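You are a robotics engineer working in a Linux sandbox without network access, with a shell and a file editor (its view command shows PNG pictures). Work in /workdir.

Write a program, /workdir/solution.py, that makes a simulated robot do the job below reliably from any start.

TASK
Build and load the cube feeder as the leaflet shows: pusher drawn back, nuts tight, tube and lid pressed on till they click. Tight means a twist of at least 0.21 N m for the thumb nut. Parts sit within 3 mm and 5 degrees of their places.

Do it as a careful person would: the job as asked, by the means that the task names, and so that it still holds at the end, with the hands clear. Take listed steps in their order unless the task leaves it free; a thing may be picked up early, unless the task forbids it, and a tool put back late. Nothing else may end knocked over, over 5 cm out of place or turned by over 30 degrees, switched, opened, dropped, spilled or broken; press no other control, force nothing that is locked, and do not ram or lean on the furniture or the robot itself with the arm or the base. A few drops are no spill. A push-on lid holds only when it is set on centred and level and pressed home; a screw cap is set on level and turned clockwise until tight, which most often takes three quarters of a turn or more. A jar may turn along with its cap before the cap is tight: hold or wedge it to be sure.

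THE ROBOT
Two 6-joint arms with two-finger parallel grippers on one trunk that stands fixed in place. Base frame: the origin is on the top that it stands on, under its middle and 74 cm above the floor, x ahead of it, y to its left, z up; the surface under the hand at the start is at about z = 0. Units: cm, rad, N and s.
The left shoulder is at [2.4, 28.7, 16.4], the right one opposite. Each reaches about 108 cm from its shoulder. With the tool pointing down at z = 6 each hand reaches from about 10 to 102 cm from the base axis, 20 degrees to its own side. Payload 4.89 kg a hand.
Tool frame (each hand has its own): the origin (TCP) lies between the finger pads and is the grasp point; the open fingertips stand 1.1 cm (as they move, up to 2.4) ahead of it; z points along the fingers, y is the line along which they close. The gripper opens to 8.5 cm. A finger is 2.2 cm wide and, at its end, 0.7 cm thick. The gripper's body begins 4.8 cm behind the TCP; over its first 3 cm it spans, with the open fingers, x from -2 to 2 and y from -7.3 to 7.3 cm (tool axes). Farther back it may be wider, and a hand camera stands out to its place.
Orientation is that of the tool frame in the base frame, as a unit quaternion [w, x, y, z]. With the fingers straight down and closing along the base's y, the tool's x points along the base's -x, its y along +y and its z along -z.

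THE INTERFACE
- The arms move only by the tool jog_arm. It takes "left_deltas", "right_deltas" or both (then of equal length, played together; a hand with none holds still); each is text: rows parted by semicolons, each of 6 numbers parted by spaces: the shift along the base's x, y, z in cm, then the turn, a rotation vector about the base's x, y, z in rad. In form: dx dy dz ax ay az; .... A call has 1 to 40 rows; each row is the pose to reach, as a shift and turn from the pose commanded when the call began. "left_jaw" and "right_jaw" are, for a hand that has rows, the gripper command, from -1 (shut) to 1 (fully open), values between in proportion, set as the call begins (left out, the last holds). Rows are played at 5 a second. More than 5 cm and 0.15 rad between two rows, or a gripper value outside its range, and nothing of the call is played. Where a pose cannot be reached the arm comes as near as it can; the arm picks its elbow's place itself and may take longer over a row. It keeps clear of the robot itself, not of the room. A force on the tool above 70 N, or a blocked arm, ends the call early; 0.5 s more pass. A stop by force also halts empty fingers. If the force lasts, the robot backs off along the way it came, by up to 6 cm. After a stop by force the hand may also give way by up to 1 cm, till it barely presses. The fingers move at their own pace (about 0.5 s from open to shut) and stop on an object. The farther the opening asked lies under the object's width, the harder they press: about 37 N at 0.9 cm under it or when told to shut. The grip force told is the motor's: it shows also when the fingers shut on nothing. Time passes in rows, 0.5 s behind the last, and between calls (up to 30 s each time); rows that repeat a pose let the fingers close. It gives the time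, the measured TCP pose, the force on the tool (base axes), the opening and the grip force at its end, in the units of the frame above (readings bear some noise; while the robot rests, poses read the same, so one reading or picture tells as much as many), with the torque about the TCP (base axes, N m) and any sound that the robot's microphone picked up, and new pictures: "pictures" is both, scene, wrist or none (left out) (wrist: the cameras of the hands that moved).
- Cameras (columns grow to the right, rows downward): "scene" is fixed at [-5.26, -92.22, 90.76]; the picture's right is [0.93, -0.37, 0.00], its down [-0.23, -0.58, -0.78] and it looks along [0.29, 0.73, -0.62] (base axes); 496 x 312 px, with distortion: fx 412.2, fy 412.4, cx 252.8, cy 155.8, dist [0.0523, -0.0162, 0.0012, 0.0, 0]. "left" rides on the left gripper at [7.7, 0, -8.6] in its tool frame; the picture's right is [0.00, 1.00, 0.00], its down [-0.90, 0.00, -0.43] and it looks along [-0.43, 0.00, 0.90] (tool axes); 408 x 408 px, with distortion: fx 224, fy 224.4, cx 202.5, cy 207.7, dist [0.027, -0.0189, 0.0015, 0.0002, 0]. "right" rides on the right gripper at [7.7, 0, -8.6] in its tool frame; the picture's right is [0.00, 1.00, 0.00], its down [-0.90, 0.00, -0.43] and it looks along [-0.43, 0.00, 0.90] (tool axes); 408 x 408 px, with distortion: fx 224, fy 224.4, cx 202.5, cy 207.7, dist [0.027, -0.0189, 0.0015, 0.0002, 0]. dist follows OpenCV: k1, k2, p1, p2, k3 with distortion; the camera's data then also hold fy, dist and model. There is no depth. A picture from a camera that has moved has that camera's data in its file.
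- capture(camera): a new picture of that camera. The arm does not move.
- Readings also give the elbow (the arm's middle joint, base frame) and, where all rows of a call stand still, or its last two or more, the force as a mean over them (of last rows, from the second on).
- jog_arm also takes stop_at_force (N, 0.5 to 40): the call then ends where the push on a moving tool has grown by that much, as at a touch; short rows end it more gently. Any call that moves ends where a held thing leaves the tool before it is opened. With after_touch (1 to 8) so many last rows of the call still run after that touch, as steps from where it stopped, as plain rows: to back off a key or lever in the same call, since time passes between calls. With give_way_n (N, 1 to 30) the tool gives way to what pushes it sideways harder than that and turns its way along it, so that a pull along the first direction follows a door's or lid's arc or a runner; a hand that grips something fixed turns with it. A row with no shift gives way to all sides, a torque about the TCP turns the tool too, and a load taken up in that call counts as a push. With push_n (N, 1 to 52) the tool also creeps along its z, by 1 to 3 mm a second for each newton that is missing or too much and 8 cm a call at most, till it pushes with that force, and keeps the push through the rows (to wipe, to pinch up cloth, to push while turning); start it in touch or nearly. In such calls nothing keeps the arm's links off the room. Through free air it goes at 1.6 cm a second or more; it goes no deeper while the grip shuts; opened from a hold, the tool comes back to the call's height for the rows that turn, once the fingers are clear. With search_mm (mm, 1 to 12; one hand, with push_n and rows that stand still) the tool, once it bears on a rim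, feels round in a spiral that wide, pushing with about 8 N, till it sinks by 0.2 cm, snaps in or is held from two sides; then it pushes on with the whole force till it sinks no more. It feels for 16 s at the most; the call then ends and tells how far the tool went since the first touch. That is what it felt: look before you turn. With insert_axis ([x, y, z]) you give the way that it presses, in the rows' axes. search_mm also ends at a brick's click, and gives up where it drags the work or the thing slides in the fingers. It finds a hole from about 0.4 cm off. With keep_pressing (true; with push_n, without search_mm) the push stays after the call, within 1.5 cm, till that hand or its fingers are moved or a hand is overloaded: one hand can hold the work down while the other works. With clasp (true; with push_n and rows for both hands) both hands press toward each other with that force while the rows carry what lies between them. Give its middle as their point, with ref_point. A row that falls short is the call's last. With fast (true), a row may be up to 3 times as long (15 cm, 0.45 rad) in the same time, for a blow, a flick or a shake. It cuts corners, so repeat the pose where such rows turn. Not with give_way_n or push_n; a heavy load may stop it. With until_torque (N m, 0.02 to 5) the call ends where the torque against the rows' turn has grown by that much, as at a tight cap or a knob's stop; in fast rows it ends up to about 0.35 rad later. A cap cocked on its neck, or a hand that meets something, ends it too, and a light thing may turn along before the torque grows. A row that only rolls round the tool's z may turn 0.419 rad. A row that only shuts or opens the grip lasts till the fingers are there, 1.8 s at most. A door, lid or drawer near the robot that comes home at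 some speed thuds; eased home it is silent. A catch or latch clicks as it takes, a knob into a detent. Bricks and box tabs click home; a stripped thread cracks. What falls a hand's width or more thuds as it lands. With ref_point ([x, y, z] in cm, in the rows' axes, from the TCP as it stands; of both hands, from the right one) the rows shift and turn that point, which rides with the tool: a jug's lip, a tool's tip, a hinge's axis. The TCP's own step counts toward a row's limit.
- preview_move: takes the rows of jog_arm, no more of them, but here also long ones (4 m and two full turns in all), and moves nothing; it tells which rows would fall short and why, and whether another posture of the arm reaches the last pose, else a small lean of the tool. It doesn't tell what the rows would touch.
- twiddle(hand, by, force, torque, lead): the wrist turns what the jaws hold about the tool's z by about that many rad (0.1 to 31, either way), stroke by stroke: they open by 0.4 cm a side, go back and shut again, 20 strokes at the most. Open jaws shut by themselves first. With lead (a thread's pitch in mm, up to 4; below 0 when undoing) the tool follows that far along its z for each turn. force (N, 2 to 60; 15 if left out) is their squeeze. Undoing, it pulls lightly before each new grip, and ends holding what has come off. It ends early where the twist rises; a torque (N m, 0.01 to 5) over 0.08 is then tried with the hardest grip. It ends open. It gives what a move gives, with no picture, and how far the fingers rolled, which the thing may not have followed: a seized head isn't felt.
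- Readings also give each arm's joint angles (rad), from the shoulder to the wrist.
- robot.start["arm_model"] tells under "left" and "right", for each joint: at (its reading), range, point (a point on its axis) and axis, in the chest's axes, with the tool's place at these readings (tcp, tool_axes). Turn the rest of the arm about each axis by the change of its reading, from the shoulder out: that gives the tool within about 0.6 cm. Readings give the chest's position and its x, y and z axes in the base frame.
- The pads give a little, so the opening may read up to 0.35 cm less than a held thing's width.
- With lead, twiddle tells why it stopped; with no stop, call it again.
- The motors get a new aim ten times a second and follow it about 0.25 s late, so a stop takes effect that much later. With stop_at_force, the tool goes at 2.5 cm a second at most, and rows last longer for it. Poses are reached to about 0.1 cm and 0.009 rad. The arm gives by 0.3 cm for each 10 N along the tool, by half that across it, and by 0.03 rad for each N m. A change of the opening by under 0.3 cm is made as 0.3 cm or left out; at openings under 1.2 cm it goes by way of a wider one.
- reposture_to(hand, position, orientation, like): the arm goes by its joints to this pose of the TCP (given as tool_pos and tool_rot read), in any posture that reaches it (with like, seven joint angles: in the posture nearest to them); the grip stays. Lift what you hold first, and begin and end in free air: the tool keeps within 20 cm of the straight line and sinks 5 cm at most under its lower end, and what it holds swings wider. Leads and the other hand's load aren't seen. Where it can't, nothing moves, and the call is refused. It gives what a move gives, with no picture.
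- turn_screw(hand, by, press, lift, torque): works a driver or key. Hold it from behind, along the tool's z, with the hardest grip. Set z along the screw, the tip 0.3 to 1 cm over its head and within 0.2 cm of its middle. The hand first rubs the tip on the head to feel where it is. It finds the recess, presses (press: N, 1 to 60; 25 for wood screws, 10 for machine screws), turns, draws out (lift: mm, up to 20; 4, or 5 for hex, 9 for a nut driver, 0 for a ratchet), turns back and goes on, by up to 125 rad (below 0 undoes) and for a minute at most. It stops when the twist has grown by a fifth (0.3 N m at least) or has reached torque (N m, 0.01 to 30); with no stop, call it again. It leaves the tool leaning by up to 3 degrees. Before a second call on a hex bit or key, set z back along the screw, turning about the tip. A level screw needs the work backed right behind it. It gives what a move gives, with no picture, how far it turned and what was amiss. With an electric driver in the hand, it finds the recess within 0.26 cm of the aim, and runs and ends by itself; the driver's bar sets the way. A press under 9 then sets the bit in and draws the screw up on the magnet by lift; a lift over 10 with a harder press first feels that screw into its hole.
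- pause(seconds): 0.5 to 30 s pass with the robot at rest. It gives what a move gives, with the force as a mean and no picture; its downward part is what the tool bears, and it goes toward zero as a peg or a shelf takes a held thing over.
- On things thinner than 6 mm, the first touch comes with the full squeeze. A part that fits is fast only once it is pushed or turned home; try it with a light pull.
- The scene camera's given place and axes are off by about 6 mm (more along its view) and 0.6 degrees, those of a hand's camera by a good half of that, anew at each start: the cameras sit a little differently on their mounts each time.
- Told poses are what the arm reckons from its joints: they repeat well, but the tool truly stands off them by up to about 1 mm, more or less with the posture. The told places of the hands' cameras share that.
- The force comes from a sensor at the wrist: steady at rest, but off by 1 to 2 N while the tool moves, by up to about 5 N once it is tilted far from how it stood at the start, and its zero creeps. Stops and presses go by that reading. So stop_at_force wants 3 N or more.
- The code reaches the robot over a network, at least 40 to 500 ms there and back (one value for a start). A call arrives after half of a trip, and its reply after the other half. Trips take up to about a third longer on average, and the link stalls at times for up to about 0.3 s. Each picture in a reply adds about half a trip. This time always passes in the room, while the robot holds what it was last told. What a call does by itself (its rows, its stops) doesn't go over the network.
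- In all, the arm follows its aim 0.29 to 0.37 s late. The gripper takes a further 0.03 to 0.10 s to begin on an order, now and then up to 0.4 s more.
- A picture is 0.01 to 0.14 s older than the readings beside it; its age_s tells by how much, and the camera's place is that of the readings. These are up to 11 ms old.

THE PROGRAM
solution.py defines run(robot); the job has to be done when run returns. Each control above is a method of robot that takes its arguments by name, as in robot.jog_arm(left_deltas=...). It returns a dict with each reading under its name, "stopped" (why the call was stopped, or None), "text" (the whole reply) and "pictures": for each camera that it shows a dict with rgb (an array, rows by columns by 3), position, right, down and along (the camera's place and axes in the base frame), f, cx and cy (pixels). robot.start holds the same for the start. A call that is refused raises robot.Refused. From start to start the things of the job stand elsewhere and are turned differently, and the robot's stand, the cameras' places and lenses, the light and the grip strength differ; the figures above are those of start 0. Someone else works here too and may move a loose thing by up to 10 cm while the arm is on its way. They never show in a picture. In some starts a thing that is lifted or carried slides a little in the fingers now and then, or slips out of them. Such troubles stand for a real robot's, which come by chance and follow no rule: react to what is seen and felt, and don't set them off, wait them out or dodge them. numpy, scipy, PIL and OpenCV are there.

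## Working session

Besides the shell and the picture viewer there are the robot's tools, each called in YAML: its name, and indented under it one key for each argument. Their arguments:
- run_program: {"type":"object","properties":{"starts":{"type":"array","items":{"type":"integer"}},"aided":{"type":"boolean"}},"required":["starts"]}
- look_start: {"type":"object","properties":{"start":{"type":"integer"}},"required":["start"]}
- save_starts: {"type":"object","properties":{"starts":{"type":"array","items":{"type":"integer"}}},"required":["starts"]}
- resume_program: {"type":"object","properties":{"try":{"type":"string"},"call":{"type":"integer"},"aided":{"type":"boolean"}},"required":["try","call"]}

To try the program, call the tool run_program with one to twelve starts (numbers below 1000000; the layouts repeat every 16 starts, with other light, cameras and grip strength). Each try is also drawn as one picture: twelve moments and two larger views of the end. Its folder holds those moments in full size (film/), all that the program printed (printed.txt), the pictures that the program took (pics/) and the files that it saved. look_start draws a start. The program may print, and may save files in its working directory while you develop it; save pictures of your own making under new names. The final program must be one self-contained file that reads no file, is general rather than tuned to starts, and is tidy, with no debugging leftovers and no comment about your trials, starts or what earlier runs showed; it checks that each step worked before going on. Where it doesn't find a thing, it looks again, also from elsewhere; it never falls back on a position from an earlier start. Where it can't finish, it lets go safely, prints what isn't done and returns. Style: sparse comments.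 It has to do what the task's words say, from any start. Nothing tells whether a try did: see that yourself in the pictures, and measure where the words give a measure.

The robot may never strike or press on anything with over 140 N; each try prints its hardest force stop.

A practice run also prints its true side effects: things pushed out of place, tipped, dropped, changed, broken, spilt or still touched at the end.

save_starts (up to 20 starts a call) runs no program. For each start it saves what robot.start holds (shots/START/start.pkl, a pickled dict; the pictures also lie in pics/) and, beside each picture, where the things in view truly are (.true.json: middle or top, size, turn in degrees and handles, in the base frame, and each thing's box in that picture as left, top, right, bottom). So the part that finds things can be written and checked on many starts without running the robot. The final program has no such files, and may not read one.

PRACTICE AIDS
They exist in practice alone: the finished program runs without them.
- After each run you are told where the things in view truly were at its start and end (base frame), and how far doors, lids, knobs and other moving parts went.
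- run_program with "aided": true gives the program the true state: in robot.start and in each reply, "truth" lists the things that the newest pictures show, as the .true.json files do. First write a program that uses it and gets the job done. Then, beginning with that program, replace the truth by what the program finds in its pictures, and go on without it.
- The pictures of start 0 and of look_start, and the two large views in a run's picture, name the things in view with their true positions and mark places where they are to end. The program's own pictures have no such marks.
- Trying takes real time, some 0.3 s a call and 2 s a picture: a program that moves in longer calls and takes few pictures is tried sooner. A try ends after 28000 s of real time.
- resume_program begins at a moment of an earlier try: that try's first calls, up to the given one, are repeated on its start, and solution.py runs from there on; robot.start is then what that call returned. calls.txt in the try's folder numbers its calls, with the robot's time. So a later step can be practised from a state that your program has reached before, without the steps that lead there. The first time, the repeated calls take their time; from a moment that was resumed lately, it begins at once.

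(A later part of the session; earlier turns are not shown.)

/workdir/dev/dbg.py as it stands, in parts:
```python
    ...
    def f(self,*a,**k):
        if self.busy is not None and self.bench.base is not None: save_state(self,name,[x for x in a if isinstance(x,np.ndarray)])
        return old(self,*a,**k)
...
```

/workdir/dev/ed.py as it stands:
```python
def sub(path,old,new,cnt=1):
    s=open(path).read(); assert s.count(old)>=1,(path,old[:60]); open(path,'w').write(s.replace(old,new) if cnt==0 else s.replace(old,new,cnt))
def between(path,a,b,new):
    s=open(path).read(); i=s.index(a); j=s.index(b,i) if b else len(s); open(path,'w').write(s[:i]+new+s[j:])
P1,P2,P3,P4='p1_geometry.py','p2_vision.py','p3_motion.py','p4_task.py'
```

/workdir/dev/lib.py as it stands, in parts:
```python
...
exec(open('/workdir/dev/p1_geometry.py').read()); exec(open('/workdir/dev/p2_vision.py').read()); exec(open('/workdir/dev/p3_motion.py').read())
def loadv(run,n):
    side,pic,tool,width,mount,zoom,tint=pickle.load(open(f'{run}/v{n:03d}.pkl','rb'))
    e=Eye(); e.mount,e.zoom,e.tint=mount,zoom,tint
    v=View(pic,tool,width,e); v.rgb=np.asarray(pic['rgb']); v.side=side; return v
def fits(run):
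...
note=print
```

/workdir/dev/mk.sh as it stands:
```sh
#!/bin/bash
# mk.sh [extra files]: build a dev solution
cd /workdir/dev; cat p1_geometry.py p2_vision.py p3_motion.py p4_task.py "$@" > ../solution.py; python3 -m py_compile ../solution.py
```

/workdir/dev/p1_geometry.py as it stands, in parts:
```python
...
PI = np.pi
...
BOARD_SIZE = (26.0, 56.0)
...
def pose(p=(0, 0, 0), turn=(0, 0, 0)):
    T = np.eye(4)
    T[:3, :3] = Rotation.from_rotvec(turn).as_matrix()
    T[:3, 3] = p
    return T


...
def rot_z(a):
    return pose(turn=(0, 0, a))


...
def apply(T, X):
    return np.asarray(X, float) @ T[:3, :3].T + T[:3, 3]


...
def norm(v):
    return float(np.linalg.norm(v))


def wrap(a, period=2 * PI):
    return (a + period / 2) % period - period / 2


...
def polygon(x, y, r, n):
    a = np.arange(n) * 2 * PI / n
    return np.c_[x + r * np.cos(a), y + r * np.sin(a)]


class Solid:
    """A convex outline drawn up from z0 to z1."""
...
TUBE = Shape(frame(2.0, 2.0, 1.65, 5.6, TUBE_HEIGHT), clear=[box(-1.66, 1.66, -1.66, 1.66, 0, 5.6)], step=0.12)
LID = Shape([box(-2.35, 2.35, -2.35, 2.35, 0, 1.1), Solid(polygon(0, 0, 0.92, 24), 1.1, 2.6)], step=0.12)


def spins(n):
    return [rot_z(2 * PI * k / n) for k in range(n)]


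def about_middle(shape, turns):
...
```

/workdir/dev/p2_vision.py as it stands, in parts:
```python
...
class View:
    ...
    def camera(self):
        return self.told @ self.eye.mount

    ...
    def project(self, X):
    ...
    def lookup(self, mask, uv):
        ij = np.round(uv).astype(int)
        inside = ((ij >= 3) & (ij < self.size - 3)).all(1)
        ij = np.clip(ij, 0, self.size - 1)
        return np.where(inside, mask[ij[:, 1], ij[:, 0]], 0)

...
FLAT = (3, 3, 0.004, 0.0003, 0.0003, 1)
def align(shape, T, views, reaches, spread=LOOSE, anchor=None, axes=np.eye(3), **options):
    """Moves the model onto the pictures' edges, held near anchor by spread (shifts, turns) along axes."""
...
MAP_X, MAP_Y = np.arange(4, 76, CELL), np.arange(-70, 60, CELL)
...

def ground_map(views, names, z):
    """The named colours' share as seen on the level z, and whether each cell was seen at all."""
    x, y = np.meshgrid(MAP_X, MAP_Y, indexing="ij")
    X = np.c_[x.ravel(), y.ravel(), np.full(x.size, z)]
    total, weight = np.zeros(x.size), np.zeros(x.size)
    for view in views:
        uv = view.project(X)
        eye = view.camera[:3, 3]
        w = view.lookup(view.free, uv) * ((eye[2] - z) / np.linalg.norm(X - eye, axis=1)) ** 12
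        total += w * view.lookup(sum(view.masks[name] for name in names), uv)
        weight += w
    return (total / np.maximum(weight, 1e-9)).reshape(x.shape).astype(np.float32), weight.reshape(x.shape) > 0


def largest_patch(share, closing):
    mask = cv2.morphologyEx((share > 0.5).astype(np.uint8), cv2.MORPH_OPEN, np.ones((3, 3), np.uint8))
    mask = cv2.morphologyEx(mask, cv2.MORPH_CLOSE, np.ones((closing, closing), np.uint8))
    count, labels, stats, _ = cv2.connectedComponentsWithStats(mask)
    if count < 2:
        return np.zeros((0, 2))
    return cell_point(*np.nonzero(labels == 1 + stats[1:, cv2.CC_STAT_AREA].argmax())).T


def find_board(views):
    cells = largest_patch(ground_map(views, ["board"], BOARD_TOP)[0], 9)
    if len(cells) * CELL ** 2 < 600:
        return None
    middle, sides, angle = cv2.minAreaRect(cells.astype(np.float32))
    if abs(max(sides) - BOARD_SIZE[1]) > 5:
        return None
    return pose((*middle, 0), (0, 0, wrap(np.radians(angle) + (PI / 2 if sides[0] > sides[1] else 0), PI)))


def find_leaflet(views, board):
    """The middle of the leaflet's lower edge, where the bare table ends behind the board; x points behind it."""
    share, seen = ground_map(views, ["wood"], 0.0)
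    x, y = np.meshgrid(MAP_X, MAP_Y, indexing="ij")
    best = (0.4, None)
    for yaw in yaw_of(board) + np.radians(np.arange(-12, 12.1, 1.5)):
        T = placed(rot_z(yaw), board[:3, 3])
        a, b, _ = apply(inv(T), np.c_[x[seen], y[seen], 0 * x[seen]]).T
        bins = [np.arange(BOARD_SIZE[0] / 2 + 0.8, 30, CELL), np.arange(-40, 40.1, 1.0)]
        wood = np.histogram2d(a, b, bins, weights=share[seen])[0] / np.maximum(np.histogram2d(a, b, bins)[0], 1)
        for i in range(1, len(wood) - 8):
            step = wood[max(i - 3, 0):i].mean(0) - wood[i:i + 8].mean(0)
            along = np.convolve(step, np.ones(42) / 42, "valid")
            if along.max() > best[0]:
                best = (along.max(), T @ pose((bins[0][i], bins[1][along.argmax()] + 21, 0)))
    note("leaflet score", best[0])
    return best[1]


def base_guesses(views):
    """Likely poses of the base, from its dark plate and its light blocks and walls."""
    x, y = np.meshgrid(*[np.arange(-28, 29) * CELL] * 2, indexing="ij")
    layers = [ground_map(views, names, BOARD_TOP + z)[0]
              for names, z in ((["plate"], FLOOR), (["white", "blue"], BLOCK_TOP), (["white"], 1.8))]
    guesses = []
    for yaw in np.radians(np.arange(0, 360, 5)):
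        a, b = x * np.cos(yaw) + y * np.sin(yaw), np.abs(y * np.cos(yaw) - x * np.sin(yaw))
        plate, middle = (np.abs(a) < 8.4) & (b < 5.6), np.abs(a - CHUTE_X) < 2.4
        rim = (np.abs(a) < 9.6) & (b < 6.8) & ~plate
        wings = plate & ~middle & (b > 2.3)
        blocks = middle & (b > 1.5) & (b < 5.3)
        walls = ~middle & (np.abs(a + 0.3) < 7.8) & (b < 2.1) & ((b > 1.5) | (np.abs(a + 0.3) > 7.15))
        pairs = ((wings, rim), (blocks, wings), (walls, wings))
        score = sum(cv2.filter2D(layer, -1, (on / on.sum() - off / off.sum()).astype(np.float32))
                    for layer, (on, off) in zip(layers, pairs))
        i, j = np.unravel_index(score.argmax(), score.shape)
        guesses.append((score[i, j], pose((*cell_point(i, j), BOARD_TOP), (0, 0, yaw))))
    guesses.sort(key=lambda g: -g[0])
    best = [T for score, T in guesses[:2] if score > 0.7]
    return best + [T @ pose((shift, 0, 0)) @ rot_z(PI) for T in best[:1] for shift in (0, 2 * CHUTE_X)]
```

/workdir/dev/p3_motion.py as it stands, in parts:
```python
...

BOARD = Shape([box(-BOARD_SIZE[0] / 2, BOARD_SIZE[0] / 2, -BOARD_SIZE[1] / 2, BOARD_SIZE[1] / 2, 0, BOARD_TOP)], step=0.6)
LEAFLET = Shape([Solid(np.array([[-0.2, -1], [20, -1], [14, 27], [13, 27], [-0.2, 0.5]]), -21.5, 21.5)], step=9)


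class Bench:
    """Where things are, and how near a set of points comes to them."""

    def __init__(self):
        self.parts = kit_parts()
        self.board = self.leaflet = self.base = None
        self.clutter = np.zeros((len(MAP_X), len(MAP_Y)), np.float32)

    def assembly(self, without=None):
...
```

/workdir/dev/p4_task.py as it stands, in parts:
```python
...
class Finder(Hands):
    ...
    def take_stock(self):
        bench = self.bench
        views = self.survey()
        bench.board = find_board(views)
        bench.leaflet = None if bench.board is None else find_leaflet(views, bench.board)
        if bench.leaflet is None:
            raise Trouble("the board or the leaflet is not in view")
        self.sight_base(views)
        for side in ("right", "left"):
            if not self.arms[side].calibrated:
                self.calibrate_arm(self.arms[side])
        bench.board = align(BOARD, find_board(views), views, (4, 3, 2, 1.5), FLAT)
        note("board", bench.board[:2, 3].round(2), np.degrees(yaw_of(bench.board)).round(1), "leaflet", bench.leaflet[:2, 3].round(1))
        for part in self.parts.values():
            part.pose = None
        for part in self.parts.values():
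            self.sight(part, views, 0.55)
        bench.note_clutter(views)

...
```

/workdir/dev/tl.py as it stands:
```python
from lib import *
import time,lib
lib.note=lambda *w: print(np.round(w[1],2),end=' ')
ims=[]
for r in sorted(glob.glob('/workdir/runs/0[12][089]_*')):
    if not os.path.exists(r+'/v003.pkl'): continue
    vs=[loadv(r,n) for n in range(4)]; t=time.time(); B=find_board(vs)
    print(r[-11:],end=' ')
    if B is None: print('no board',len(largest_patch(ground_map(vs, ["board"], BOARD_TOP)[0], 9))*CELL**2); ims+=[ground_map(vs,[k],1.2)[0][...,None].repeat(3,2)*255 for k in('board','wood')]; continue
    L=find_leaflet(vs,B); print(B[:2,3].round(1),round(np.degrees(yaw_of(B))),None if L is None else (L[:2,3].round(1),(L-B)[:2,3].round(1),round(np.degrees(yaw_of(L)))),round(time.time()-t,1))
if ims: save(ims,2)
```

```bash
cd /workdir/dev; cat > e.py <<'EOF'
from ed import *
between(P2,'def find_leaflet(','def base_guesses(','''def find_leaflet(views, board):
    """The middle of the leaflet's lower edge, where the bare table ends behind the board; x points behind it."""
    xs, ys = np.arange(BOARD_SIZE[0] / 2 + 0.8, 28, 0.2), np.arange(-36, 36.1, 0.5)
    X = apply(board, list(itertools.product(xs, ys, [0])))
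    wood = colour_share(views, ["wood"], X)[0].reshape(len(xs), len(ys))
    steps = np.array([wood[max(i - 5, 0):i].mean(0) - wood[i:i + 8].mean(0) for i in range(1, len(xs) - 8)])
    spans = np.array([np.convolve(step, np.ones(85) / 85, "valid") for step in steps])
    i, j = np.unravel_index(spans.argmax(), spans.shape)
    note("leaflet score", spans.max(), ''.join(str(int(9.9*max(s,0))) for s in steps[i][::2]))
    return board @ pose((xs[i + 1], ys[j + 42], 0)) if spans.max() > 0.4 else None


''')
between(P2,'def ground_map(','def largest_patch(','''def colour_share(views, names, X):
    """The named colours' share at these points, mostly as seen from overhead, and whether each was seen at all."""
    total, weight = np.zeros(len(X)), np.zeros(len(X))
    for view in views:
        uv, rays = view.project(X), view.camera[:3, 3] - X
        w = view.lookup(view.free, uv) * (rays[:, 2] / np.linalg.norm(rays, axis=1)) ** 12
        total += w * view.lookup(sum(view.masks[name] for name in names), uv)
        weight += w
    return (total / np.maximum(weight, 1e-9)).astype(np.float32), weight > 0


def ground_map(views, names, z):
    x, y = np.meshgrid(MAP_X, MAP_Y, indexing="ij")
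    return [layer.reshape(x.shape) for layer in colour_share(views, names, np.c_[x.ravel(), y.ravel(), np.full(x.size, z)])]


''')
sub(P2,'''    return pose((*middle, 0), (0, 0, wrap(np.radians(angle) + (PI / 2 if sides[0] > sides[1] else 0), PI)))''','''    T = pose((*middle, 0), (0, 0, wrap(np.radians(angle) + (PI / 2 if sides[0] > sides[1] else 0), PI)))
    return align(BOARD, T, views, (7, 5, 4, 3, 2, 1.5), FLAT)''')
s=open(P3).read(); i=s.index('BOARD = Shape'); j=s.index('class Bench'); blk=s[i:j]; open(P3,'w').write(s[:i]+s[j:].lstrip('\n'))
sub(P1,"\n\ndef spins(n):",blk.rstrip('\n')+"\n\n\ndef spins(n):")
sub(P4,"        bench.board = align(BOARD, find_board(views), views, (4, 3, 2, 1.5), FLAT)\n","        bench.board = align(BOARD, bench.board, views, (4, 3, 2, 1.5), FLAT)\n")
EOF
python3 e.py; grep -n -B3 -A3 "^LEAFLET" p1_geometry.py | cut -c1-100; sed -i 's/np.round(w\[1\],2),end/np.round(w[1],2),w[2],end/; s/vs=\[loadv(r,n) for n in range(4)\]/vs=[loadv(r,n,True) for n in range(4)]/' tl.py; sed -i 's/def loadv(run,n):/_E={}\ndef loadv(run,n,fresh=False):/; s/^    v=View(pic,tool,width,e); v.rgb/    if fresh: e=_E.setdefault((run,side),Eye())\n    v=View(pic,tool,width,e); v.rgb/' lib.py; python3 tl.py | sed 's/array//g'
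```

```text
215-TUBE = Shape(frame(2.0, 2.0, 1.65, 5.6, TUBE_HEIGHT), clear=[box(-1.66, 1.66, -1.66, 1.66, 0, 5.
216-LID = Shape([box(-2.35, 2.35, -2.35, 2.35, 0, 1.1), Solid(polygon(0, 0, 0.92, 24), 1.1, 2.6)], s
217-BOARD = Shape([box(-BOARD_SIZE[0] / 2, BOARD_SIZE[0] / 2, -BOARD_SIZE[1] / 2, BOARD_SIZE[1] / 2,
218:LEAFLET = Shape([Solid(np.array([[-0.2, -1], [20, -1], [14, 27], [13, 27], [-0.2, 0.5]]), -21.5,
219-
220-
221-def spins(n):
010_start10 0.8 0000000000000009988888888888801236487888799999999999997573000000000000002 [36.8 -5.1] 1 (([53.4, -5.5]), ([16.6, -0.3]), 1) 0.1
/018_start1 0.83 0000000000000004887888997788922488778988889999999999996680000000000000048 [36.8 -9.5] 0 (([ 53.6, -10. ]), ([16.8, -0.5]), 0) 0.1
/018_start3 0.78 0000000000000098300149999999988888887778777899988999997483000000001000003 [37.  -4.7] 1 (([53.6, -5. ]), ([16.6, -0.3]), 1) 0.1
/018_start4 0.68 0000000000000277788877999999995665044434777776666555545400001000000000026 [36.9 -4.8] 1 (([53.3, -6.6]), ([16.4, -1.8]), 1) 0.1
/018_start7 0.82 0000000000000018887778411786678889999988899999999999997682000000000000003 [37.1 -5.1] 0 (([53.1, -5.6]), ([16. , -0.5]), 0) 0.1
019_start11 0.78 0000000000000029999999999999999555541566558888888877853670000000000000036 [32.  -4.6] 0 (([48.8, -5.7]), ([16.8, -1. ]), 0) 0.1
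/019_start3 0.76 0000000000000098300047989999988888887777766888988989996483000000001000004 [37.  -4.7] 1 (([53.6, -5.5]), ([16.6, -0.8]), 1) 0.1
/019_start4 0.68 0000000000000287778888888888854655065546777666666666555400000000000000026 [36.9 -4.8] 1 (([53.3, -6.6]), ([16.4, -1.8]), 1) 0.1
/019_start8 0.75 0000000000000000876777778661055489998888888888888777777766700000000000000 [36.9 -0.1] 0 (([53.9,  0.9]), ([17.,  1.]), 0) 0.1
020_start12 0.74 0000000000000000553301166667888888899999999999888887777337000000000000001 [36.9 -0.1] 0 (([52.9,  0.4]), ([16. ,  0.6]), 0) 0.1
020_start13 0.76 0000000000000000029985475500564588888888988889899888899945910000000000000 [ 36.  -15.7] 1 (([ 52.9, -13.4]), ([17. ,  2.2]), 1) 0.1
020_start14 0.78 0000000000077777777788777778887778998777788887778644720000000000000003999 [33.7 -2.2] 2 (([50.7, -6.2]), ([16.9, -4. ]), 2) 0.1
/020_start2 0.57 0000000000000041022233345567888999998888777666544444332221000000000000000 [36.8 -5.8] 3 (([53.2, -5.9]), ([16.4, -0.1]), 3) 0.1
/020_start3 0.77 0000000000000098300048799999988888887777777779999999997473000000001000003 [37.  -4.7] 1 (([53.6, -5. ]), ([16.6, -0.3]), 1) 0.1
/020_start6 0.74 0000000000000000066666655556666777777778788788888888899964900000000000000 [32.2 -1.3] 0 (([48.4,  0.1]), ([16.2,  1.4]), 0) 0.1
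/020_start8 0.73 0000000000000000655555666440043388888999999998888888888754700000000000000 [36.9 -0.1] 0 (([54.1,  1.5]), ([17.2,  1.5]), 0) 0.1
/020_start9 0.53 0000000000000008111123542334356777777877776666565555544440000000000000000 [36.9 -5.5] 0 (([52.7, -5.5]), ([15.8,  0. ]), 0) 0.1
```

```bash
cd /workdir/dev; cat > e.py <<'EOF'
from ed import *
between(P2,'    xs, ys = np.arange(BOARD_SIZE[0] / 2 + 0.8','def base_guesses(','''    xs, ys = np.arange(BOARD_SIZE[0] / 2 + 0.8, 28, 0.2), np.arange(-36, 36.1, 0.5)
    grid, found = np.array(list(itertools.product(xs, ys, [0]))), []
    for T in (board @ rot_z(a) for a in np.radians(np.arange(-9, 9.1, 1))):
        wood = colour_share(views, ["wood"], apply(T, grid))[0].reshape(len(xs), len(ys))
        steps = [wood[max(i - 5, 0):i].mean(0) - wood[i:i + 8].mean(0) for i in range(1, len(xs) - 8)]
        spans = np.array([np.convolve(step, np.ones(85) / 85, "valid") for step in steps])
        i, j = np.unravel_index(spans.argmax(), spans.shape)
        found.append((spans[i, j], T @ pose((xs[i + 1], ys[j + 42], 0))))
    score, T = max(found, key=lambda f: f[0])
    note("leaflet score", score, '')
    return T if score > 0.4 else None


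''')
sub(P1,"Solid(polygon(0, 0, 0.92, 24), 1.1, 2.6)], step=0.12)\n","Solid(polygon(0, 0, 0.92, 24), 1.1, 2.6)], step=0.12)\n")
sub(P1,"-21.5, 21.5)","-22, 22)")
EOF
python3 e.py; python3 tl.py | sed 's/array//g' | tail -9; sed -n '1,/confirm bridge/p' ../runs/020_start3/log.txt | cut -c1-200 | sed -n '14,80p'
```

```text
/019_start8 0.83  [36.9 -0.1] 0 (([53.9,  1.1]), ([17. ,  1.2]), -1) 0.2
020_start12 0.82  [36.9 -0.1] 0 (([52.9,  0.2]), ([16. ,  0.3]), 1) 0.2
020_start13 0.76  [ 36.  -15.7] 1 (([ 52.9, -13.4]), ([17. ,  2.2]), 1) 0.2
020_start14 0.87  [33.7 -2.2] 2 (([50.8, -6.4]), ([17. , -4.3]), 3) 0.2
/020_start2 0.93  [36.8 -5.8] 3 (([53.4, -4.7]), ([16.6,  1.1]), 0) 0.2
/020_start3 0.77  [37.  -4.7] 1 (([53.6, -5. ]), ([16.6, -0.3]), 1) 0.2
/020_start6 0.8  [32.2 -1.3] 0 (([48.3,  0.4]), ([16. ,  1.6]), -1) 0.2
/020_start8 0.82  [36.9 -0.1] 0 (([53.9,  1.2]), ([17. ,  1.2]), -1) 0.2
/020_start9 0.71  [36.9 -5.5] 0 (([52.8, -5.4]), ([15.8,  0.2]), -3) 0.2
[c33 v14 90s] base 0.83 [ 0.014 -0.034  0.   ] -0.04
[c37 v16 96s] examined pusher left 0.88 [28.43  2.47  3.66] [86.9  0.9]
[c39 v17 101s] above pusher 0.85 [-0.04  0.01 -0.  ] lean 0 depth 1.0 w 2.8
[c42 v17 106s] gripped pusher 2.8 35.7 [ 0.6 -0.6 -0.1]
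[c46 v18 119s] in hand pusher (0.8, [0.0, -0.04, 0.11], 0) (0.79, [0.01, -0.03, 0.1], 0)
[c46 v18 119s] base 0.78 [-0.024  0.039 -0.   ] -0.09
[c51 v18 128s] lowered [ 0.04 -0.07 -0.11] [0.4 0.2 0.8]
[c53 v18 131s] drawn back [-3.78  0.08  0.9 ] [-0.6 -0.1  0.2]
[c59 v20 143s] base 0.74 [ 0.004 -0.007  0.001] 0.03
[c59 v20 143s] confirm pusher 0.8 0.86 [-0.    0.02  0.03] [0.7 0.2]
[c59 v20 143s] tracked pusher 0.78 [-0.04 -0.03  0.  ] 0.3
[c61 v21 147s] base 0.77 [ 0.063 -0.056 -0.   ] 0.1
[c65 v23 153s] examined bridge left 0.84 [23.99 22.76  1.74] [139.7  20.8]
[c67 v24 161s] above bridge 0.84 [ 0.02 -0.01  0.  ] lean 9 depth 0.05 w 4.2
[c71 v24 167s] gripped bridge 4.2 35.5 [-1.2 -0.7  3.9]
[c74 v25 177s] in hand bridge (0.68, [0.0, 0.01, 0.15], 0) (0.85, [0.09, 0.02, -0.03], -1)
[c75 v25 181s] set down bridge [0.02 0.03 0.05]
[c82 v27 196s] examined bridge right 0.84 [ 31.14 -12.44   2.18] [-89.8   0.2]
[c84 v28 201s] above bridge 0.77 [ 0.02 -0.03  0.  ] lean 0 depth 0.42 w 4.2
[c87 v28 207s] gripped bridge 4.2 36.0 [0.1 0.2 0.5]
[c90 v29 212s] in hand bridge (0.75, [-0.0, -0.03, -0.13], 0) (0.78, [-0.05, -0.03, -0.07], 0)
[c90 v29 212s] base 0.69 [-0.044 -0.034 -0.   ] 0.3
[c94 v29 219s] lowered [0.02 0.   0.15] [0.4 0.1 0.6]
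[c100 v31 226s] base 0.7 [-0.005  0.019 -0.   ] -0.18
[c100 v31 226s] confirm bridge 0.76 0.81 [-0.03 -0.01  0.05] [0.2 0.2]
```

```bash
cd /workdir/dev; sed -i '/note("leaflet score"/d' p2_vision.py; ./mk.sh dbg.py x1.py; rm -f ../runs/020_start6/v1[0-9][0-9].pkl ../runs/020_start6/v2*.pkl
```

```text
(no output)
```

run_program:
  starts: [6,13,2,9,12,14]

```text
start 6: the program ran to its end; ended at 687 s after 362 calls; force stops 0; side effects: none; picture: runs/021_start6/film.png
truly, at the start (base frame, cm): feeder base middle [32.9, 1.0, 3.8], turned 5.0 degrees; pusher middle [33.6, 28.5, 3.3], turned 94.0 degrees; bridge plate middle [23.9, 23.3, 2.1], turned 99.0 degrees; test cube middle [28.9, -28.3, 2.5], turned -95.0 degrees; test cube middle [44.7, -20.8, 2.5], turned -63.0 degrees; test cube middle [27.8, -22.2, 2.5], turned -162.0 degrees; thumb nut middle [34.6, 11.2, 2.0], turned -107.0 degrees; thumb nut middle [18.3, 4.0, 1.4], turned -103.0 degrees; cube tube middle [29.5, -10.4, 4.5], turned -91.0 degrees; tube lid middle [21.2, -12.2, 2.5], turned -19.0 degrees; blue plug middle [49.2, 37.7, 0.7], turned -15.0 degrees; blue plug middle [45.7, 37.7, 0.7], turned -176.0 degrees; green plug middle [42.2, 37.7, 0.7], turned -5.0 degrees; green plug middle [38.7, 37.7, 0.7], turned -64.0 degrees; white plug middle [35.2, 37.7, 0.7], turned -5.0 degrees; feeder leaflet middle [58.0, 0.0, 13.3], turned -90.0 degrees
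truly, at the end (base frame, cm): feeder base middle [32.8, 1.0, 3.8], turned 5.0 degrees; pusher middle [29.0, 0.7, 4.7], turned 5.0 degrees; bridge plate middle [34.0, 1.2, 5.8], turned 5.0 degrees; test cube middle [33.9, 1.2, 6.0], turned -83.0 degrees; test cube middle [33.9, 1.1, 8.4], turned -175.0 degrees; thumb nut middle [33.7, 5.1, 6.4], turned 127.0 degrees; thumb nut middle [34.4, -2.8, 6.4], turned -146.0 degrees; cube tube middle [34.0, 1.2, 9.0], turned -85.0 degrees; tube lid middle [34.0, 1.2, 12.8], turned 5.0 degrees; green plug middle [38.7, 37.7, 0.7], turned -64.0 degrees; green plug middle [42.2, 37.7, 0.7], turned -5.0 degrees; green lead middle [40.5, 49.5, 0.2]; white plug middle [35.2, 37.7, 0.7], turned -5.0 degrees; blue plug middle [45.7, 37.7, 0.7], turned -176.0 degrees; white lead middle [33.5, 49.5, 0.2]; white plug middle [31.7, 37.7, 0.7], turned -64.0 degrees
The feeder is built and loaded.

start 13: the program ran to its end; ended at 2035 s after 1255 calls; force stops 0; side effects: none; picture: runs/021_start13/film.png
truly, at the start (base frame, cm): feeder base middle [36.0, -15.8, 3.8], turned -90.0 degrees; pusher middle [43.3, -1.6, 3.7], turned 68.0 degrees; bridge plate middle [27.2, 14.4, 1.7], turned 113.0 degrees; test cube middle [36.7, -43.3, 2.5], turned 38.0 degrees; test cube middle [35.6, -31.0, 2.5], turned -122.0 degrees; test cube middle [27.5, -42.0, 2.5], turned 7.0 degrees; thumb nut middle [45.1, -14.8, 2.0], turned 137.0 degrees; thumb nut middle [36.6, 2.8, 2.0], turned 157.0 degrees; cube tube middle [48.4, -25.7, 4.5], turned -151.0 degrees; tube lid middle [46.3, -38.5, 2.5], turned 34.0 degrees; feeder leaflet middle [62.5, -13.4, 13.3], turned -90.0 degrees; green t-shirt middle [34.0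, -69.3, 2.5], its own corners (two of the hem, then the upper outer ends) [[37.8, -70.8, 0.2], [33.8, -65.9, 3.9], [31.8, -58.6, 1.8], [39.2, -79.8, 0.1]], the middle of its top edge [22.1, -64.0, 0.5], 23% lying open; blue plug middle [54.2, 22.7, 0.7], turned -15.0 degrees; blue plug middle [50.8, 22.7, 0.7], turned -176.0 degrees; feeder kit board middle [36.0, -15.8, 0.6], turned -90.0 degrees; green plug middle [47.2, 22.7, 0.7], turned -5.0 degrees
truly, at the end (base frame, cm): feeder base middle [36.0, -15.8, 3.8], turned -90.0 degrees; pusher middle [36.1, -11.9, 4.7], turned -89.0 degrees; bridge plate middle [34.0, 5.4, 3.1], turned 60.0 degrees; test cube middle [36.7, -43.3, 2.5], turned 38.0 degrees; test cube middle [35.6, -31.0, 2.5], turned -122.0 degrees; test cube middle [27.5, -42.0, 2.5], turned 7.0 degrees; thumb nut middle [45.1, -14.8, 2.0], turned 137.0 degrees; thumb nut middle [37.0, 4.0, 2.1], turned 165.0 degrees; cube tube middle [48.4, -25.7, 4.5], turned -151.0 degrees; tube lid middle [46.3, -38.5, 2.5], turned 34.0 degrees; white lead middle [38.5, 34.5, 0.2]; green lead middle [45.5, 34.5, 0.2]; red lead middle [31.5, 34.5, 0.2]; blue lead middle [52.5, 34.5, 0.2]; yellow lead middle [24.5, 34.4, 0.2]; white plug middle [40.2, 22.7, 0.7], turned -5.0 degrees
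[c137] the bridge lies where it cannot be taken
[c216] the bridge lies where it cannot be taken
Not done: bridge, first nut, second nut, tube, red cube, yellow cube, green cube, lid. Stopped because the bridge lies where it cannot be taken.

start 2: the program ran to its end; ended at 599 s after 369 calls; force stops 0; side effects: none; picture: runs/021_start2/film.png
truly, at the start (base frame, cm): feeder base middle [28.7, -5.6, 3.8], turned 26.0 degrees; pusher middle [44.4, 22.1, 3.7], turned -37.0 degrees; bridge plate middle [26.4, 18.2, 2.1], turned 23.0 degrees; test cube middle [47.9, -30.5, 2.5], turned -106.0 degrees; test cube middle [38.4, -20.5, 2.5], turned -61.0 degrees; test cube middle [40.7, -28.7, 2.5], turned 106.0 degrees; thumb nut middle [40.7, 15.1, 2.0], turned -73.0 degrees; thumb nut middle [34.8, 12.5, 2.0], turned -64.0 degrees; cube tube middle [46.8, -8.3, 4.5], turned -3.0 degrees; tube lid middle [23.5, -19.5, 2.2], turned 138.0 degrees; blue plug middle [50.8, 32.7, 0.7], turned -176.0 degrees; blue plug middle [54.2, 32.7, 0.7], turned -15.0 degrees; green plug middle [47.2, 32.7, 0.7], turned -5.0 degrees; green plug middle [43.7, 32.7, 0.7], turned -64.0 degrees; white plug middle [40.2, 32.7, 0.7], turned -5.0 degrees; white plug middle [36.7, 32.7, 0.7], turned -64.0 degrees
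truly, at the end (base frame, cm): feeder base middle [28.7, -5.6, 3.8], turned 26.0 degrees; pusher middle [34.9, 5.6, 2.9], turned 7.0 degrees; bridge plate middle [26.4, 18.2, 2.1], turned 23.0 degrees; test cube middle [47.9, -30.5, 2.5], turned -106.0 degrees; test cube middle [38.4, -20.5, 2.5], turned -61.0 degrees; test cube middle [40.7, -28.7, 2.5], turned 106.0 degrees; thumb nut middle [40.7, 15.1, 2.0], turned -73.0 degrees; thumb nut middle [36.4, 15.6, 2.0], turned -56.0 degrees; cube tube middle [46.8, -8.3, 4.5], turned -3.0 degrees; tube lid middle [23.5, -19.5, 2.2], turned 138.0 degrees; white lead middle [38.5, 44.5, 0.2]; green lead middle [45.5, 44.5, 0.2]; red lead middle [31.5, 44.5, 0.2]; white plug middle [40.2, 32.7, 0.7], turned -5.0 degrees; white plug middle [36.7, 32.7, 0.7], turned -64.0 degrees; green plug middle [43.7, 32.7, 0.7], turned -64.0 degrees
[c44] the left arm was stopped: stopped in row 19 (left hand): the held thing left the tool; the commanded pose is n
[c63] the left arm was stopped: stopped in row 16 (left hand): the held thing left the tool; the commanded pose is n
[c91] the pusher lies where it cannot be taken
[c114] the pusher lies where it cannot be taken
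Not done: pusher, bridge, first nut, second nut, tube, red cube, yellow cube, green cube, lid. Stopped because the pusher lies where it cannot be taken.

start 9: the program ran to its end; ended at 740 s after 386 calls; force stops 0; side effects: none; picture: runs/021_start9/film.png
truly, at the start (base frame, cm): feeder base middle [37.0, -5.0, 3.8], turned -90.0 degrees; pusher middle [37.7, 25.8, 3.2], turned 83.0 degrees; bridge plate middle [35.5, 11.0, 2.1], turned 148.0 degrees; test cube middle [48.4, -27.2, 2.5], turned 175.0 degrees; test cube middle [36.4, -22.4, 2.5], turned 88.0 degrees; test cube middle [28.8, -27.8, 2.5], turned -169.0 degrees; thumb nut middle [27.8, -4.1, 2.0], turned -48.0 degrees; thumb nut middle [45.1, 14.4, 2.0], turned -131.0 degrees; cube tube middle [47.9, -18.7, 4.5], turned -8.0 degrees; tube lid middle [22.6, -12.5, 2.1], turned -180.0 degrees; feeder leaflet middle [62.5, -5.6, 13.3], turned -92.0 degrees; blue plug middle [54.2, 32.7, 0.7], turned -15.0 degrees; blue plug middle [50.8, 32.7, 0.7], turned -176.0 degrees; green plug middle [47.2, 32.7, 0.7], turned -5.0 degrees; green plug middle [43.8, 32.7, 0.7], turned -64.0 degrees; feeder kit board middle [37.0, -5.0, 0.6], turned -90.0 degrees
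truly, at the end (base frame, cm): feeder base middle [36.9, -4.8, 3.8], turned -90.0 degrees; pusher middle [37.0, -0.9, 4.7], turned -90.0 degrees; bridge plate middle [36.9, -6.0, 5.8], turned -90.0 degrees; test cube middle [37.0, -6.1, 6.0], turned 91.0 degrees; test cube middle [36.9, -6.1, 8.4], turned -179.0 degrees; thumb nut middle [32.9, -6.0, 6.4], turned -123.0 degrees; thumb nut middle [40.9, -6.0, 6.4], turned 152.0 degrees; cube tube middle [36.9, -6.0, 9.0], turned 1.0 degrees; tube lid middle [36.9, -6.0, 12.8], turned -179.0 degrees; white lead middle [38.5, 44.4, 0.2]; green lead middle [45.5, 44.4, 0.2]; white plug middle [40.2, 32.7, 0.7], turned -5.0 degrees; white plug middle [36.8, 32.7, 0.7], turned -64.0 degrees; green plug middle [43.8, 32.7, 0.7], turned -64.0 degrees; green t-shirt middle [34.0, -59.3, 2.5], its own corners (two of the hem, then the upper outer ends) [[37.8, -60.8, 0.2], [33.7, -55.9, 3.9], [31.8, -48.6, 1.8], [39.2, -69.8, 0.1]], the middle of its top edge [22.1, -54.0, 0.5], 23% lying open; red plug middle [33.2, 32.7, 0.7], turned -4.0 degrees
[c107] the left arm was stopped: stopped in row 14 (left hand): the held thing left the tool; the commanded pose is n
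The feeder is built and loaded.

start 12: the program ran to its end; ended at 660 s after 389 calls; force stops 0; side effects: none; picture: runs/021_start12/film.png
truly, at the start (base frame, cm): feeder base middle [40.2, -2.0, 3.8], turned 146.0 degrees; pusher middle [45.3, 22.2, 3.7], turned 123.0 degrees; bridge plate middle [27.1, 27.7, 2.1], turned -118.0 degrees; test cube middle [20.1, -12.8, 1.3], turned -139.0 degrees; test cube middle [41.7, -20.0, 2.5], turned 111.0 degrees; test cube middle [24.7, -3.9, 2.5], turned -77.0 degrees; thumb nut middle [26.9, 7.8, 2.0], turned 13.0 degrees; thumb nut middle [44.9, 13.7, 2.0], turned -167.0 degrees; cube tube middle [47.3, -15.5, 4.5], turned 160.0 degrees; tube lid middle [35.6, -26.0, 2.5], turned 18.0 degrees; feeder leaflet middle [62.4, 0.7, 13.3], turned -89.0 degrees; blue plug middle [54.2, 37.7, 0.7], turned -15.0 degrees; blue plug middle [50.8, 37.7, 0.7], turned -176.0 degrees; green plug middle [47.2, 37.7, 0.7], turned -5.0 degrees; green plug middle [43.8, 37.7, 0.7], turned -64.0 degrees; white plug middle [40.2, 37.7, 0.7], turned -5.0 degrees
truly, at the end (base frame, cm): feeder base middle [40.2, -1.9, 3.8], turned 145.0 degrees; pusher middle [43.3, -4.1, 4.7], turned 146.0 degrees; bridge plate middle [39.2, -1.2, 5.8], turned -35.0 degrees; test cube middle [39.2, -1.3, 3.5], turned 144.0 degrees; test cube middle [39.3, -1.3, 6.0], turned 55.0 degrees; test cube middle [39.1, -1.3, 8.4], turned -125.0 degrees; thumb nut middle [41.4, 2.1, 6.4], turned -36.0 degrees; thumb nut middle [36.9, -4.5, 6.4], turned 144.0 degrees; cube tube middle [39.2, -1.2, 9.0], turned 146.0 degrees; tube lid middle [39.2, -1.2, 12.8], turned -34.0 degrees; green t-shirt middle [34.0, -54.3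, 2.5], its own corners (two of the hem, then the upper outer ends) [[37.8, -55.8, 0.2], [33.7, -50.9, 3.9], [31.8, -43.6, 1.8], [39.2, -64.8, 0.1]], the middle of its top edge [22.1, -49.0, 0.5], 23% lying open; white plug middle [40.2, 37.7, 0.7], turned -5.0 degrees; white plug middle [36.8, 37.7, 0.7], turned -64.0 degrees; green plug middle [43.8, 37.7, 0.7], turned -64.0 degrees; white lead middle [38.5, 49.4, 0.2]; red plug middle [33.2, 37.7, 0.7], turned -4.0 degrees
The feeder is built and loaded.

start 14: the program ran to its end; ended at 856 s after 514 calls; force stops 0; side effects: none; picture: runs/021_start14/film.png
truly, at the start (base frame, cm): feeder base middle [38.3, -0.9, 3.8], turned 141.0 degrees; pusher middle [40.3, 14.4, 3.7], turned -158.0 degrees; bridge plate middle [26.8, 21.6, 2.1], turned 82.0 degrees; test cube middle [43.2, -28.6, 2.5], turned 25.0 degrees; test cube middle [33.9, -16.1, 2.5], turned -84.0 degrees; test cube middle [27.8, -34.2, 1.3], turned 38.0 degrees; thumb nut middle [24.4, -1.0, 2.0], turned -168.0 degrees; thumb nut middle [23.8, 6.5, 2.0], turned -77.0 degrees; cube tube middle [41.7, -14.6, 4.5], turned -106.0 degrees; tube lid middle [25.5, -25.2, 2.5], turned -119.0 degrees; blue plug middle [54.2, 32.7, 0.7], turned -15.0 degrees; feeder leaflet middle [60.4, -6.1, 13.3], turned -88.0 degrees; blue plug middle [50.8, 32.7, 0.7], turned -176.0 degrees; green plug middle [47.2, 32.7, 0.7], turned -5.0 degrees; green plug middle [43.8, 32.7, 0.7], turned -64.0 degrees; white plug middle [40.2, 32.7, 0.7], turned -5.0 degrees
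truly, at the end (base frame, cm): feeder base middle [38.3, -0.8, 3.8], turned 141.0 degrees; pusher middle [41.3, -3.2, 4.7], turned 141.0 degrees; bridge plate middle [37.3, 0.1, 5.8], turned 141.0 degrees; test cube middle [37.3, 0.0, 3.5], turned -39.0 degrees; test cube middle [37.3, 0.2, 6.0], turned -129.0 degrees; test cube middle [37.3, 0.2, 8.4], turned -38.0 degrees; thumb nut middle [39.9, 3.1, 6.4], turned 167.0 degrees; thumb nut middle [34.8, -3.1, 6.4], turned -132.0 degrees; cube tube middle [37.3, 0.1, 9.0], turned -129.0 degrees; tube lid middle [37.3, 0.1, 12.8], turned -130.0 degrees; green t-shirt middle [34.0, -59.3, 2.5], its own corners (two of the hem, then the upper outer ends) [[37.8, -60.8, 0.2], [33.7, -55.9, 3.9], [31.8, -48.6, 1.8], [39.2, -69.8, 0.1]], the middle of its top edge [22.1, -54.0, 0.5], 23% lying open; red plug middle [33.2, 32.7, 0.7], turned -4.0 degrees; red plug middle [29.8, 32.7, 0.7], turned -84.0 degrees
[c62] the bridge is not where it was
[c274] the tube did not click
[c337] the tube did not click
The feeder is built and loaded.
```

```bash
cd /workdir; sed -n '14,62p' runs/021_start13/log.txt | cut -c1-170; echo ======; sed -n '14,60p' runs/021_start2/log.txt | cut -c1-190
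```

```text
[c33 v14 85s] base 0.8 [ 0.009 -0.006 -0.   ] -0.03
[c37 v16 91s] examined pusher left 0.84 [43.38 -1.55  3.69] [68.3  0.8]
[c39 v17 95s] above pusher 0.87 [ 0.   -0.02 -0.  ] lean 0 depth 1.0 w 2.8
[c42 v17 100s] gripped pusher 2.85 36.0 [-0.2 -0.5  0.9]
[c45 v18 108s] in hand pusher (0.85, [0.0, 0.07, 0.02], 0) (0.89, [0.05, 0.06, -0.01], -1)
[c45 v18 108s] base 0.73 [ 0.005 -0.016 -0.   ] 0.14
[c50 v18 117s] lowered [0.01 0.07 0.02] [-0.1  0.5  1.2]
[c52 v18 120s] drawn back [-3.83  0.01  1.06] [-0.9 -0.8  0.2]
[c58 v20 129s] base 0.75 [-0.03   0.011  0.002] -0.1
[c58 v20 129s] confirm pusher 0.8 0.88 [ 0.01  0.07 -0.01] [0.7 0.2]
[c58 v20 129s] tracked pusher 0.78 [ 0.04 -0.02 -0.  ] 0.4
[c60 v21 133s] base 0.81 [ 0.016 -0.068 -0.   ] 0.02
[c64 v23 139s] examined bridge left 0.86 [27.23 14.42  1.78] [112.9  10.8]
[c66 v24 143s] above bridge 0.78 [-0.    0.01  0.  ] lean 11 depth 0.6 w 4.2
[c69 v24 149s] gripped bridge 4.19 35.7 [-0.7  0.1  0.8]
[c72 v25 154s] in hand bridge (0.82, [0.0, 0.07, 0.01], 0) (0.82, [0.01, 0.06, 0.0], 0)
[c73 v25 156s] set down bridge [-0.04  0.01  1.56]
[c79 v27 163s] examined bridge left 0.86 [33.97  5.44  3.22] [59.3 11.2]
[c81 v28 167s] above bridge 0.78 [-0.    0.02 -0.01] lean 11 depth 0.6 w 4.2
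[c85 v28 174s] gripped bridge 4.19 35.8 [-0.2  0.   0.7]
[c88 v29 178s] in hand bridge (0.82, [0.0, 0.0, 0.06], 0) (0.83, [0.03, 0.0, 0.03], 0)
[c89 v29 180s] set down bridge [ 0.06 -0.05  1.61]
[c95 v31 187s] examined bridge left 0.86 [34.06  5.41  3.21] [59.5 11.4]
[c97 v32 191s] above bridge 0.83 [ 0.01  0.   -0.  ] lean 11 depth 0.6 w 4.2
[c101 v32 198s] gripped bridge 4.19 36.0 [-0.2  0.2  0.9]
[c104 v33 202s] in hand bridge (0.83, [0.0, 0.09, 0.02], 0) (0.84, [0.01, 0.09, 0.02], 0)
[c105 v33 204s] set down bridge [ 0.03 -0.03  1.59]
[c111 v35 211s] examined bridge left 0.87 [34.19  5.52  3.2 ] [60.7 10.7]
[c113 v36 215s] above bridge 0.82 [0.02 0.03 0.  ] lean 10 depth 0.6 w 4.2
[c116 v36 221s] gripped bridge 4.19 35.5 [-0.6  0.2  2.8]
[c119 v37 225s] in hand bridge (0.82, [-0.0, 0.1, -0.01], 0) (0.83, [-0.03, 0.1, 0.02], 0)
[c120 v37 227s] set down bridge [ 0.08 -0.07  1.61]
[c126 v39 234s] examined bridge left 0.86 [34.13  5.38  3.2 ] [60.9 11.5]
[c128 v40 238s] above bridge 0.8 [-0.03  0.03 -0.01] lean 11 depth 0.6 w 4.2
[c131 v40 245s] gripped bridge 4.19 35.6 [-0.4  0.1  0.8]
[c134 v41 248s] in hand bridge (0.82, [-0.0, 0.08, 0.01], 0) (0.83, [0.01, 0.08, -0.0], 0)
[c135 v41 250s] set down bridge [0.03 0.04 1.56]
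[c137 v41 253s] TROUBLE the bridge lies where it cannot be taken
[c140 v42 257s] base 0.8 [-0.005  0.038  0.   ] -0.01
[c140 v42 257s] doubtful bridge 0.4
[c140 v42 257s] sighted bridge False [(0.72, [34.4, 5.4, 2.1], 169)]
[c140 v42 257s] doubtful yellow cube 0.36
[c140 v42 257s] sighted yellow cube False []
[c144 v44 263s] examined bridge left 0.85 [34.13  5.55  3.16] [60.2 11.4]
[c146 v45 267s] above bridge 0.81 [-0.03  0.03  0.  ] lean 11 depth 0.6 w 4.2
[c150 v45 274s] gripped bridge 4.19 35.4 [-0.6 -0.2  0. ]
[c153 v46 277s] in hand bridge (0.82, [-0.0, 0.08, -0.04], 0) (0.82, [-0.03, 0.08, -0.01], 0)
[c154 v46 279s] set down bridge [ 0.02 -0.03  1.54]
[c160 v48 286s] examined bridge left 0.86 [34.1   5.48  3.18] [61.1 11.3]
======
[c33 v14 82s] base 0.59 [ 0.009 -0.027 -0.   ] -0.19
[c37 v16 87s] examined pusher left 0.86 [44.44 22.08  3.69] [-37.4   0.6]
[c39 v17 90s] above pusher 0.8 [ 0.04 -0.03 -0.  ] lean 0 depth 1.0 w 2.8
[c42 v17 95s] gripped pusher 2.81 26.7 [ 0.   0.  -0.3]
[c44 v17 101s]    > jog_arm stopped in row 19 (left hand): the held thing left the tool; the commanded pose is now the measured one  [27.58 -1.65 15.57] [ 0.4  0.4 -0.6]
[c44 v17 101s] TROUBLE the left arm was stopped: stopped in row 19 (left hand): the held thing left the tool; the commanded pose is now the measured one
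[c50 v19 108s] sighted pusher False [(0.82, [37.4, 9.9, 2.7], 88)]
[c52 v20 111s] base 0.66 [ 0.008  0.012 -0.   ] 0.18
[c56 v22 117s] examined pusher left 0.82 [37.32  9.9   2.62] [-20.5  89.6]
[c58 v23 124s] above pusher 0.77 [-0.02 -0.02  0.03] lean 30 depth 0.3 w 7.0
[c61 v23 130s] gripped pusher 6.99 26.8 [ 0.4 -1.  -3. ]
[c63 v23 135s]    > jog_arm stopped in row 16 (left hand): the held thing left the tool; the commanded pose is now the measured one  [39.75  4.97  8.49] [ 0.4 -0.1 -4.6]
[c63 v23 135s] TROUBLE the left arm was stopped: stopped in row 16 (left hand): the held thing left the tool; the commanded pose is now the measured one
[c69 v25 143s] sighted pusher False [(0.82, [35.0, 5.7, 2.9], 103)]
[c71 v26 146s] base 0.69 [ 0.015 -0.011 -0.   ] -0.07
[c71 v26 146s] doubtful second nut -0.09
[c71 v26 146s] sighted second nut False [(0.84, [36.4, 15.5, 2.7], 28), (0.83, [36.4, 15.5, 2.7], 28)]
[c75 v28 153s] examined pusher left 0.83 [34.97  5.67  2.96] [ 15.  102.4]
[c79 v30 159s] examined pusher left 0.83 [34.96  5.66  2.95] [ 14.9 102.8]
[c83 v32 165s] examined pusher left 0.83 [34.96  5.68  2.95] [ 14.7 102.5]
[c87 v34 170s] examined pusher left 0.81 [34.96  5.66  3.  ] [ 15.2 102.7]
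[c91 v36 176s] examined pusher left 0.83 [34.97  5.66  2.96] [ 15.  102.2]
[c91 v36 176s] TROUBLE the pusher lies where it cannot be taken
[c94 v37 183s] base 0.71 [-0.023 -0.005  0.   ] 0.02
[c98 v39 189s] examined pusher left 0.83 [34.96  5.67  2.94] [ 15. 104.]
[c102 v41 195s] examined pusher left 0.82 [34.97  5.67  2.96] [ 14.9 103.7]
[c106 v43 200s] examined pusher left 0.82 [34.97  5.69  2.98] [ 14.8 103.9]
[c110 v45 206s] examined pusher left 0.83 [34.97  5.66  2.93] [ 15.1 103.8]
[c114 v47 212s] examined pusher left 0.83 [34.97  5.66  2.93] [ 15.1 103.8]
[c114 v47 212s] TROUBLE the pusher lies where it cannot be taken
[c117 v48 219s] base 0.7 [ 0.045 -0.023  0.   ] -0.02
[c121 v50 224s] examined pusher left 0.82 [34.97  5.66  2.94] [ 14.5 103.7]
[c125 v52 230s] examined pusher left 0.82 [34.95  5.66  2.93] [ 14.5 103.6]
[c129 v54 235s] examined pusher left 0.83 [34.97  5.65  2.89] [ 14.4 103.8]
[c133 v56 241s] examined pusher left 0.82 [34.96  5.66  2.94] [ 14.7 103.6]
[c137 v58 247s] examined pusher left 0.83 [34.96  5.66  2.94] [ 14.5 103.7]
[c137 v58 247s] TROUBLE the pusher lies where it cannot be taken
[c140 v59 252s] base 0.7 [-0.035  0.008 -0.   ] 0.01
[c144 v61 257s] examined pusher left 0.82 [34.96  5.64  2.91] [ 14.4 103.8]
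[c148 v63 263s] examined pusher left 0.82 [34.96  5.65  2.91] [ 14.3 103.7]
[c152 v65 269s] examined pusher left 0.82 [34.97  5.67  2.96] [ 14.4 103.8]
[c156 v67 275s] examined pusher left 0.82 [34.97  5.65  2.94] [ 14.1 104. ]
[c160 v69 280s] examined pusher left 0.81 [34.95  5.67  2.96] [ 14.8 103.6]
[c160 v69 280s] TROUBLE the pusher lies where it cannot be taken
[c163 v70 286s] base 0.71 [ 0.005  0.034 -0.   ] -0.02
[c167 v72 292s] examined pusher left 0.83 [34.96  5.69  2.97] [ 14.7 102.3]
[c171 v74 298s] examined pusher left 0.82 [34.95  5.67  2.98] [ 14.8 102.4]
```

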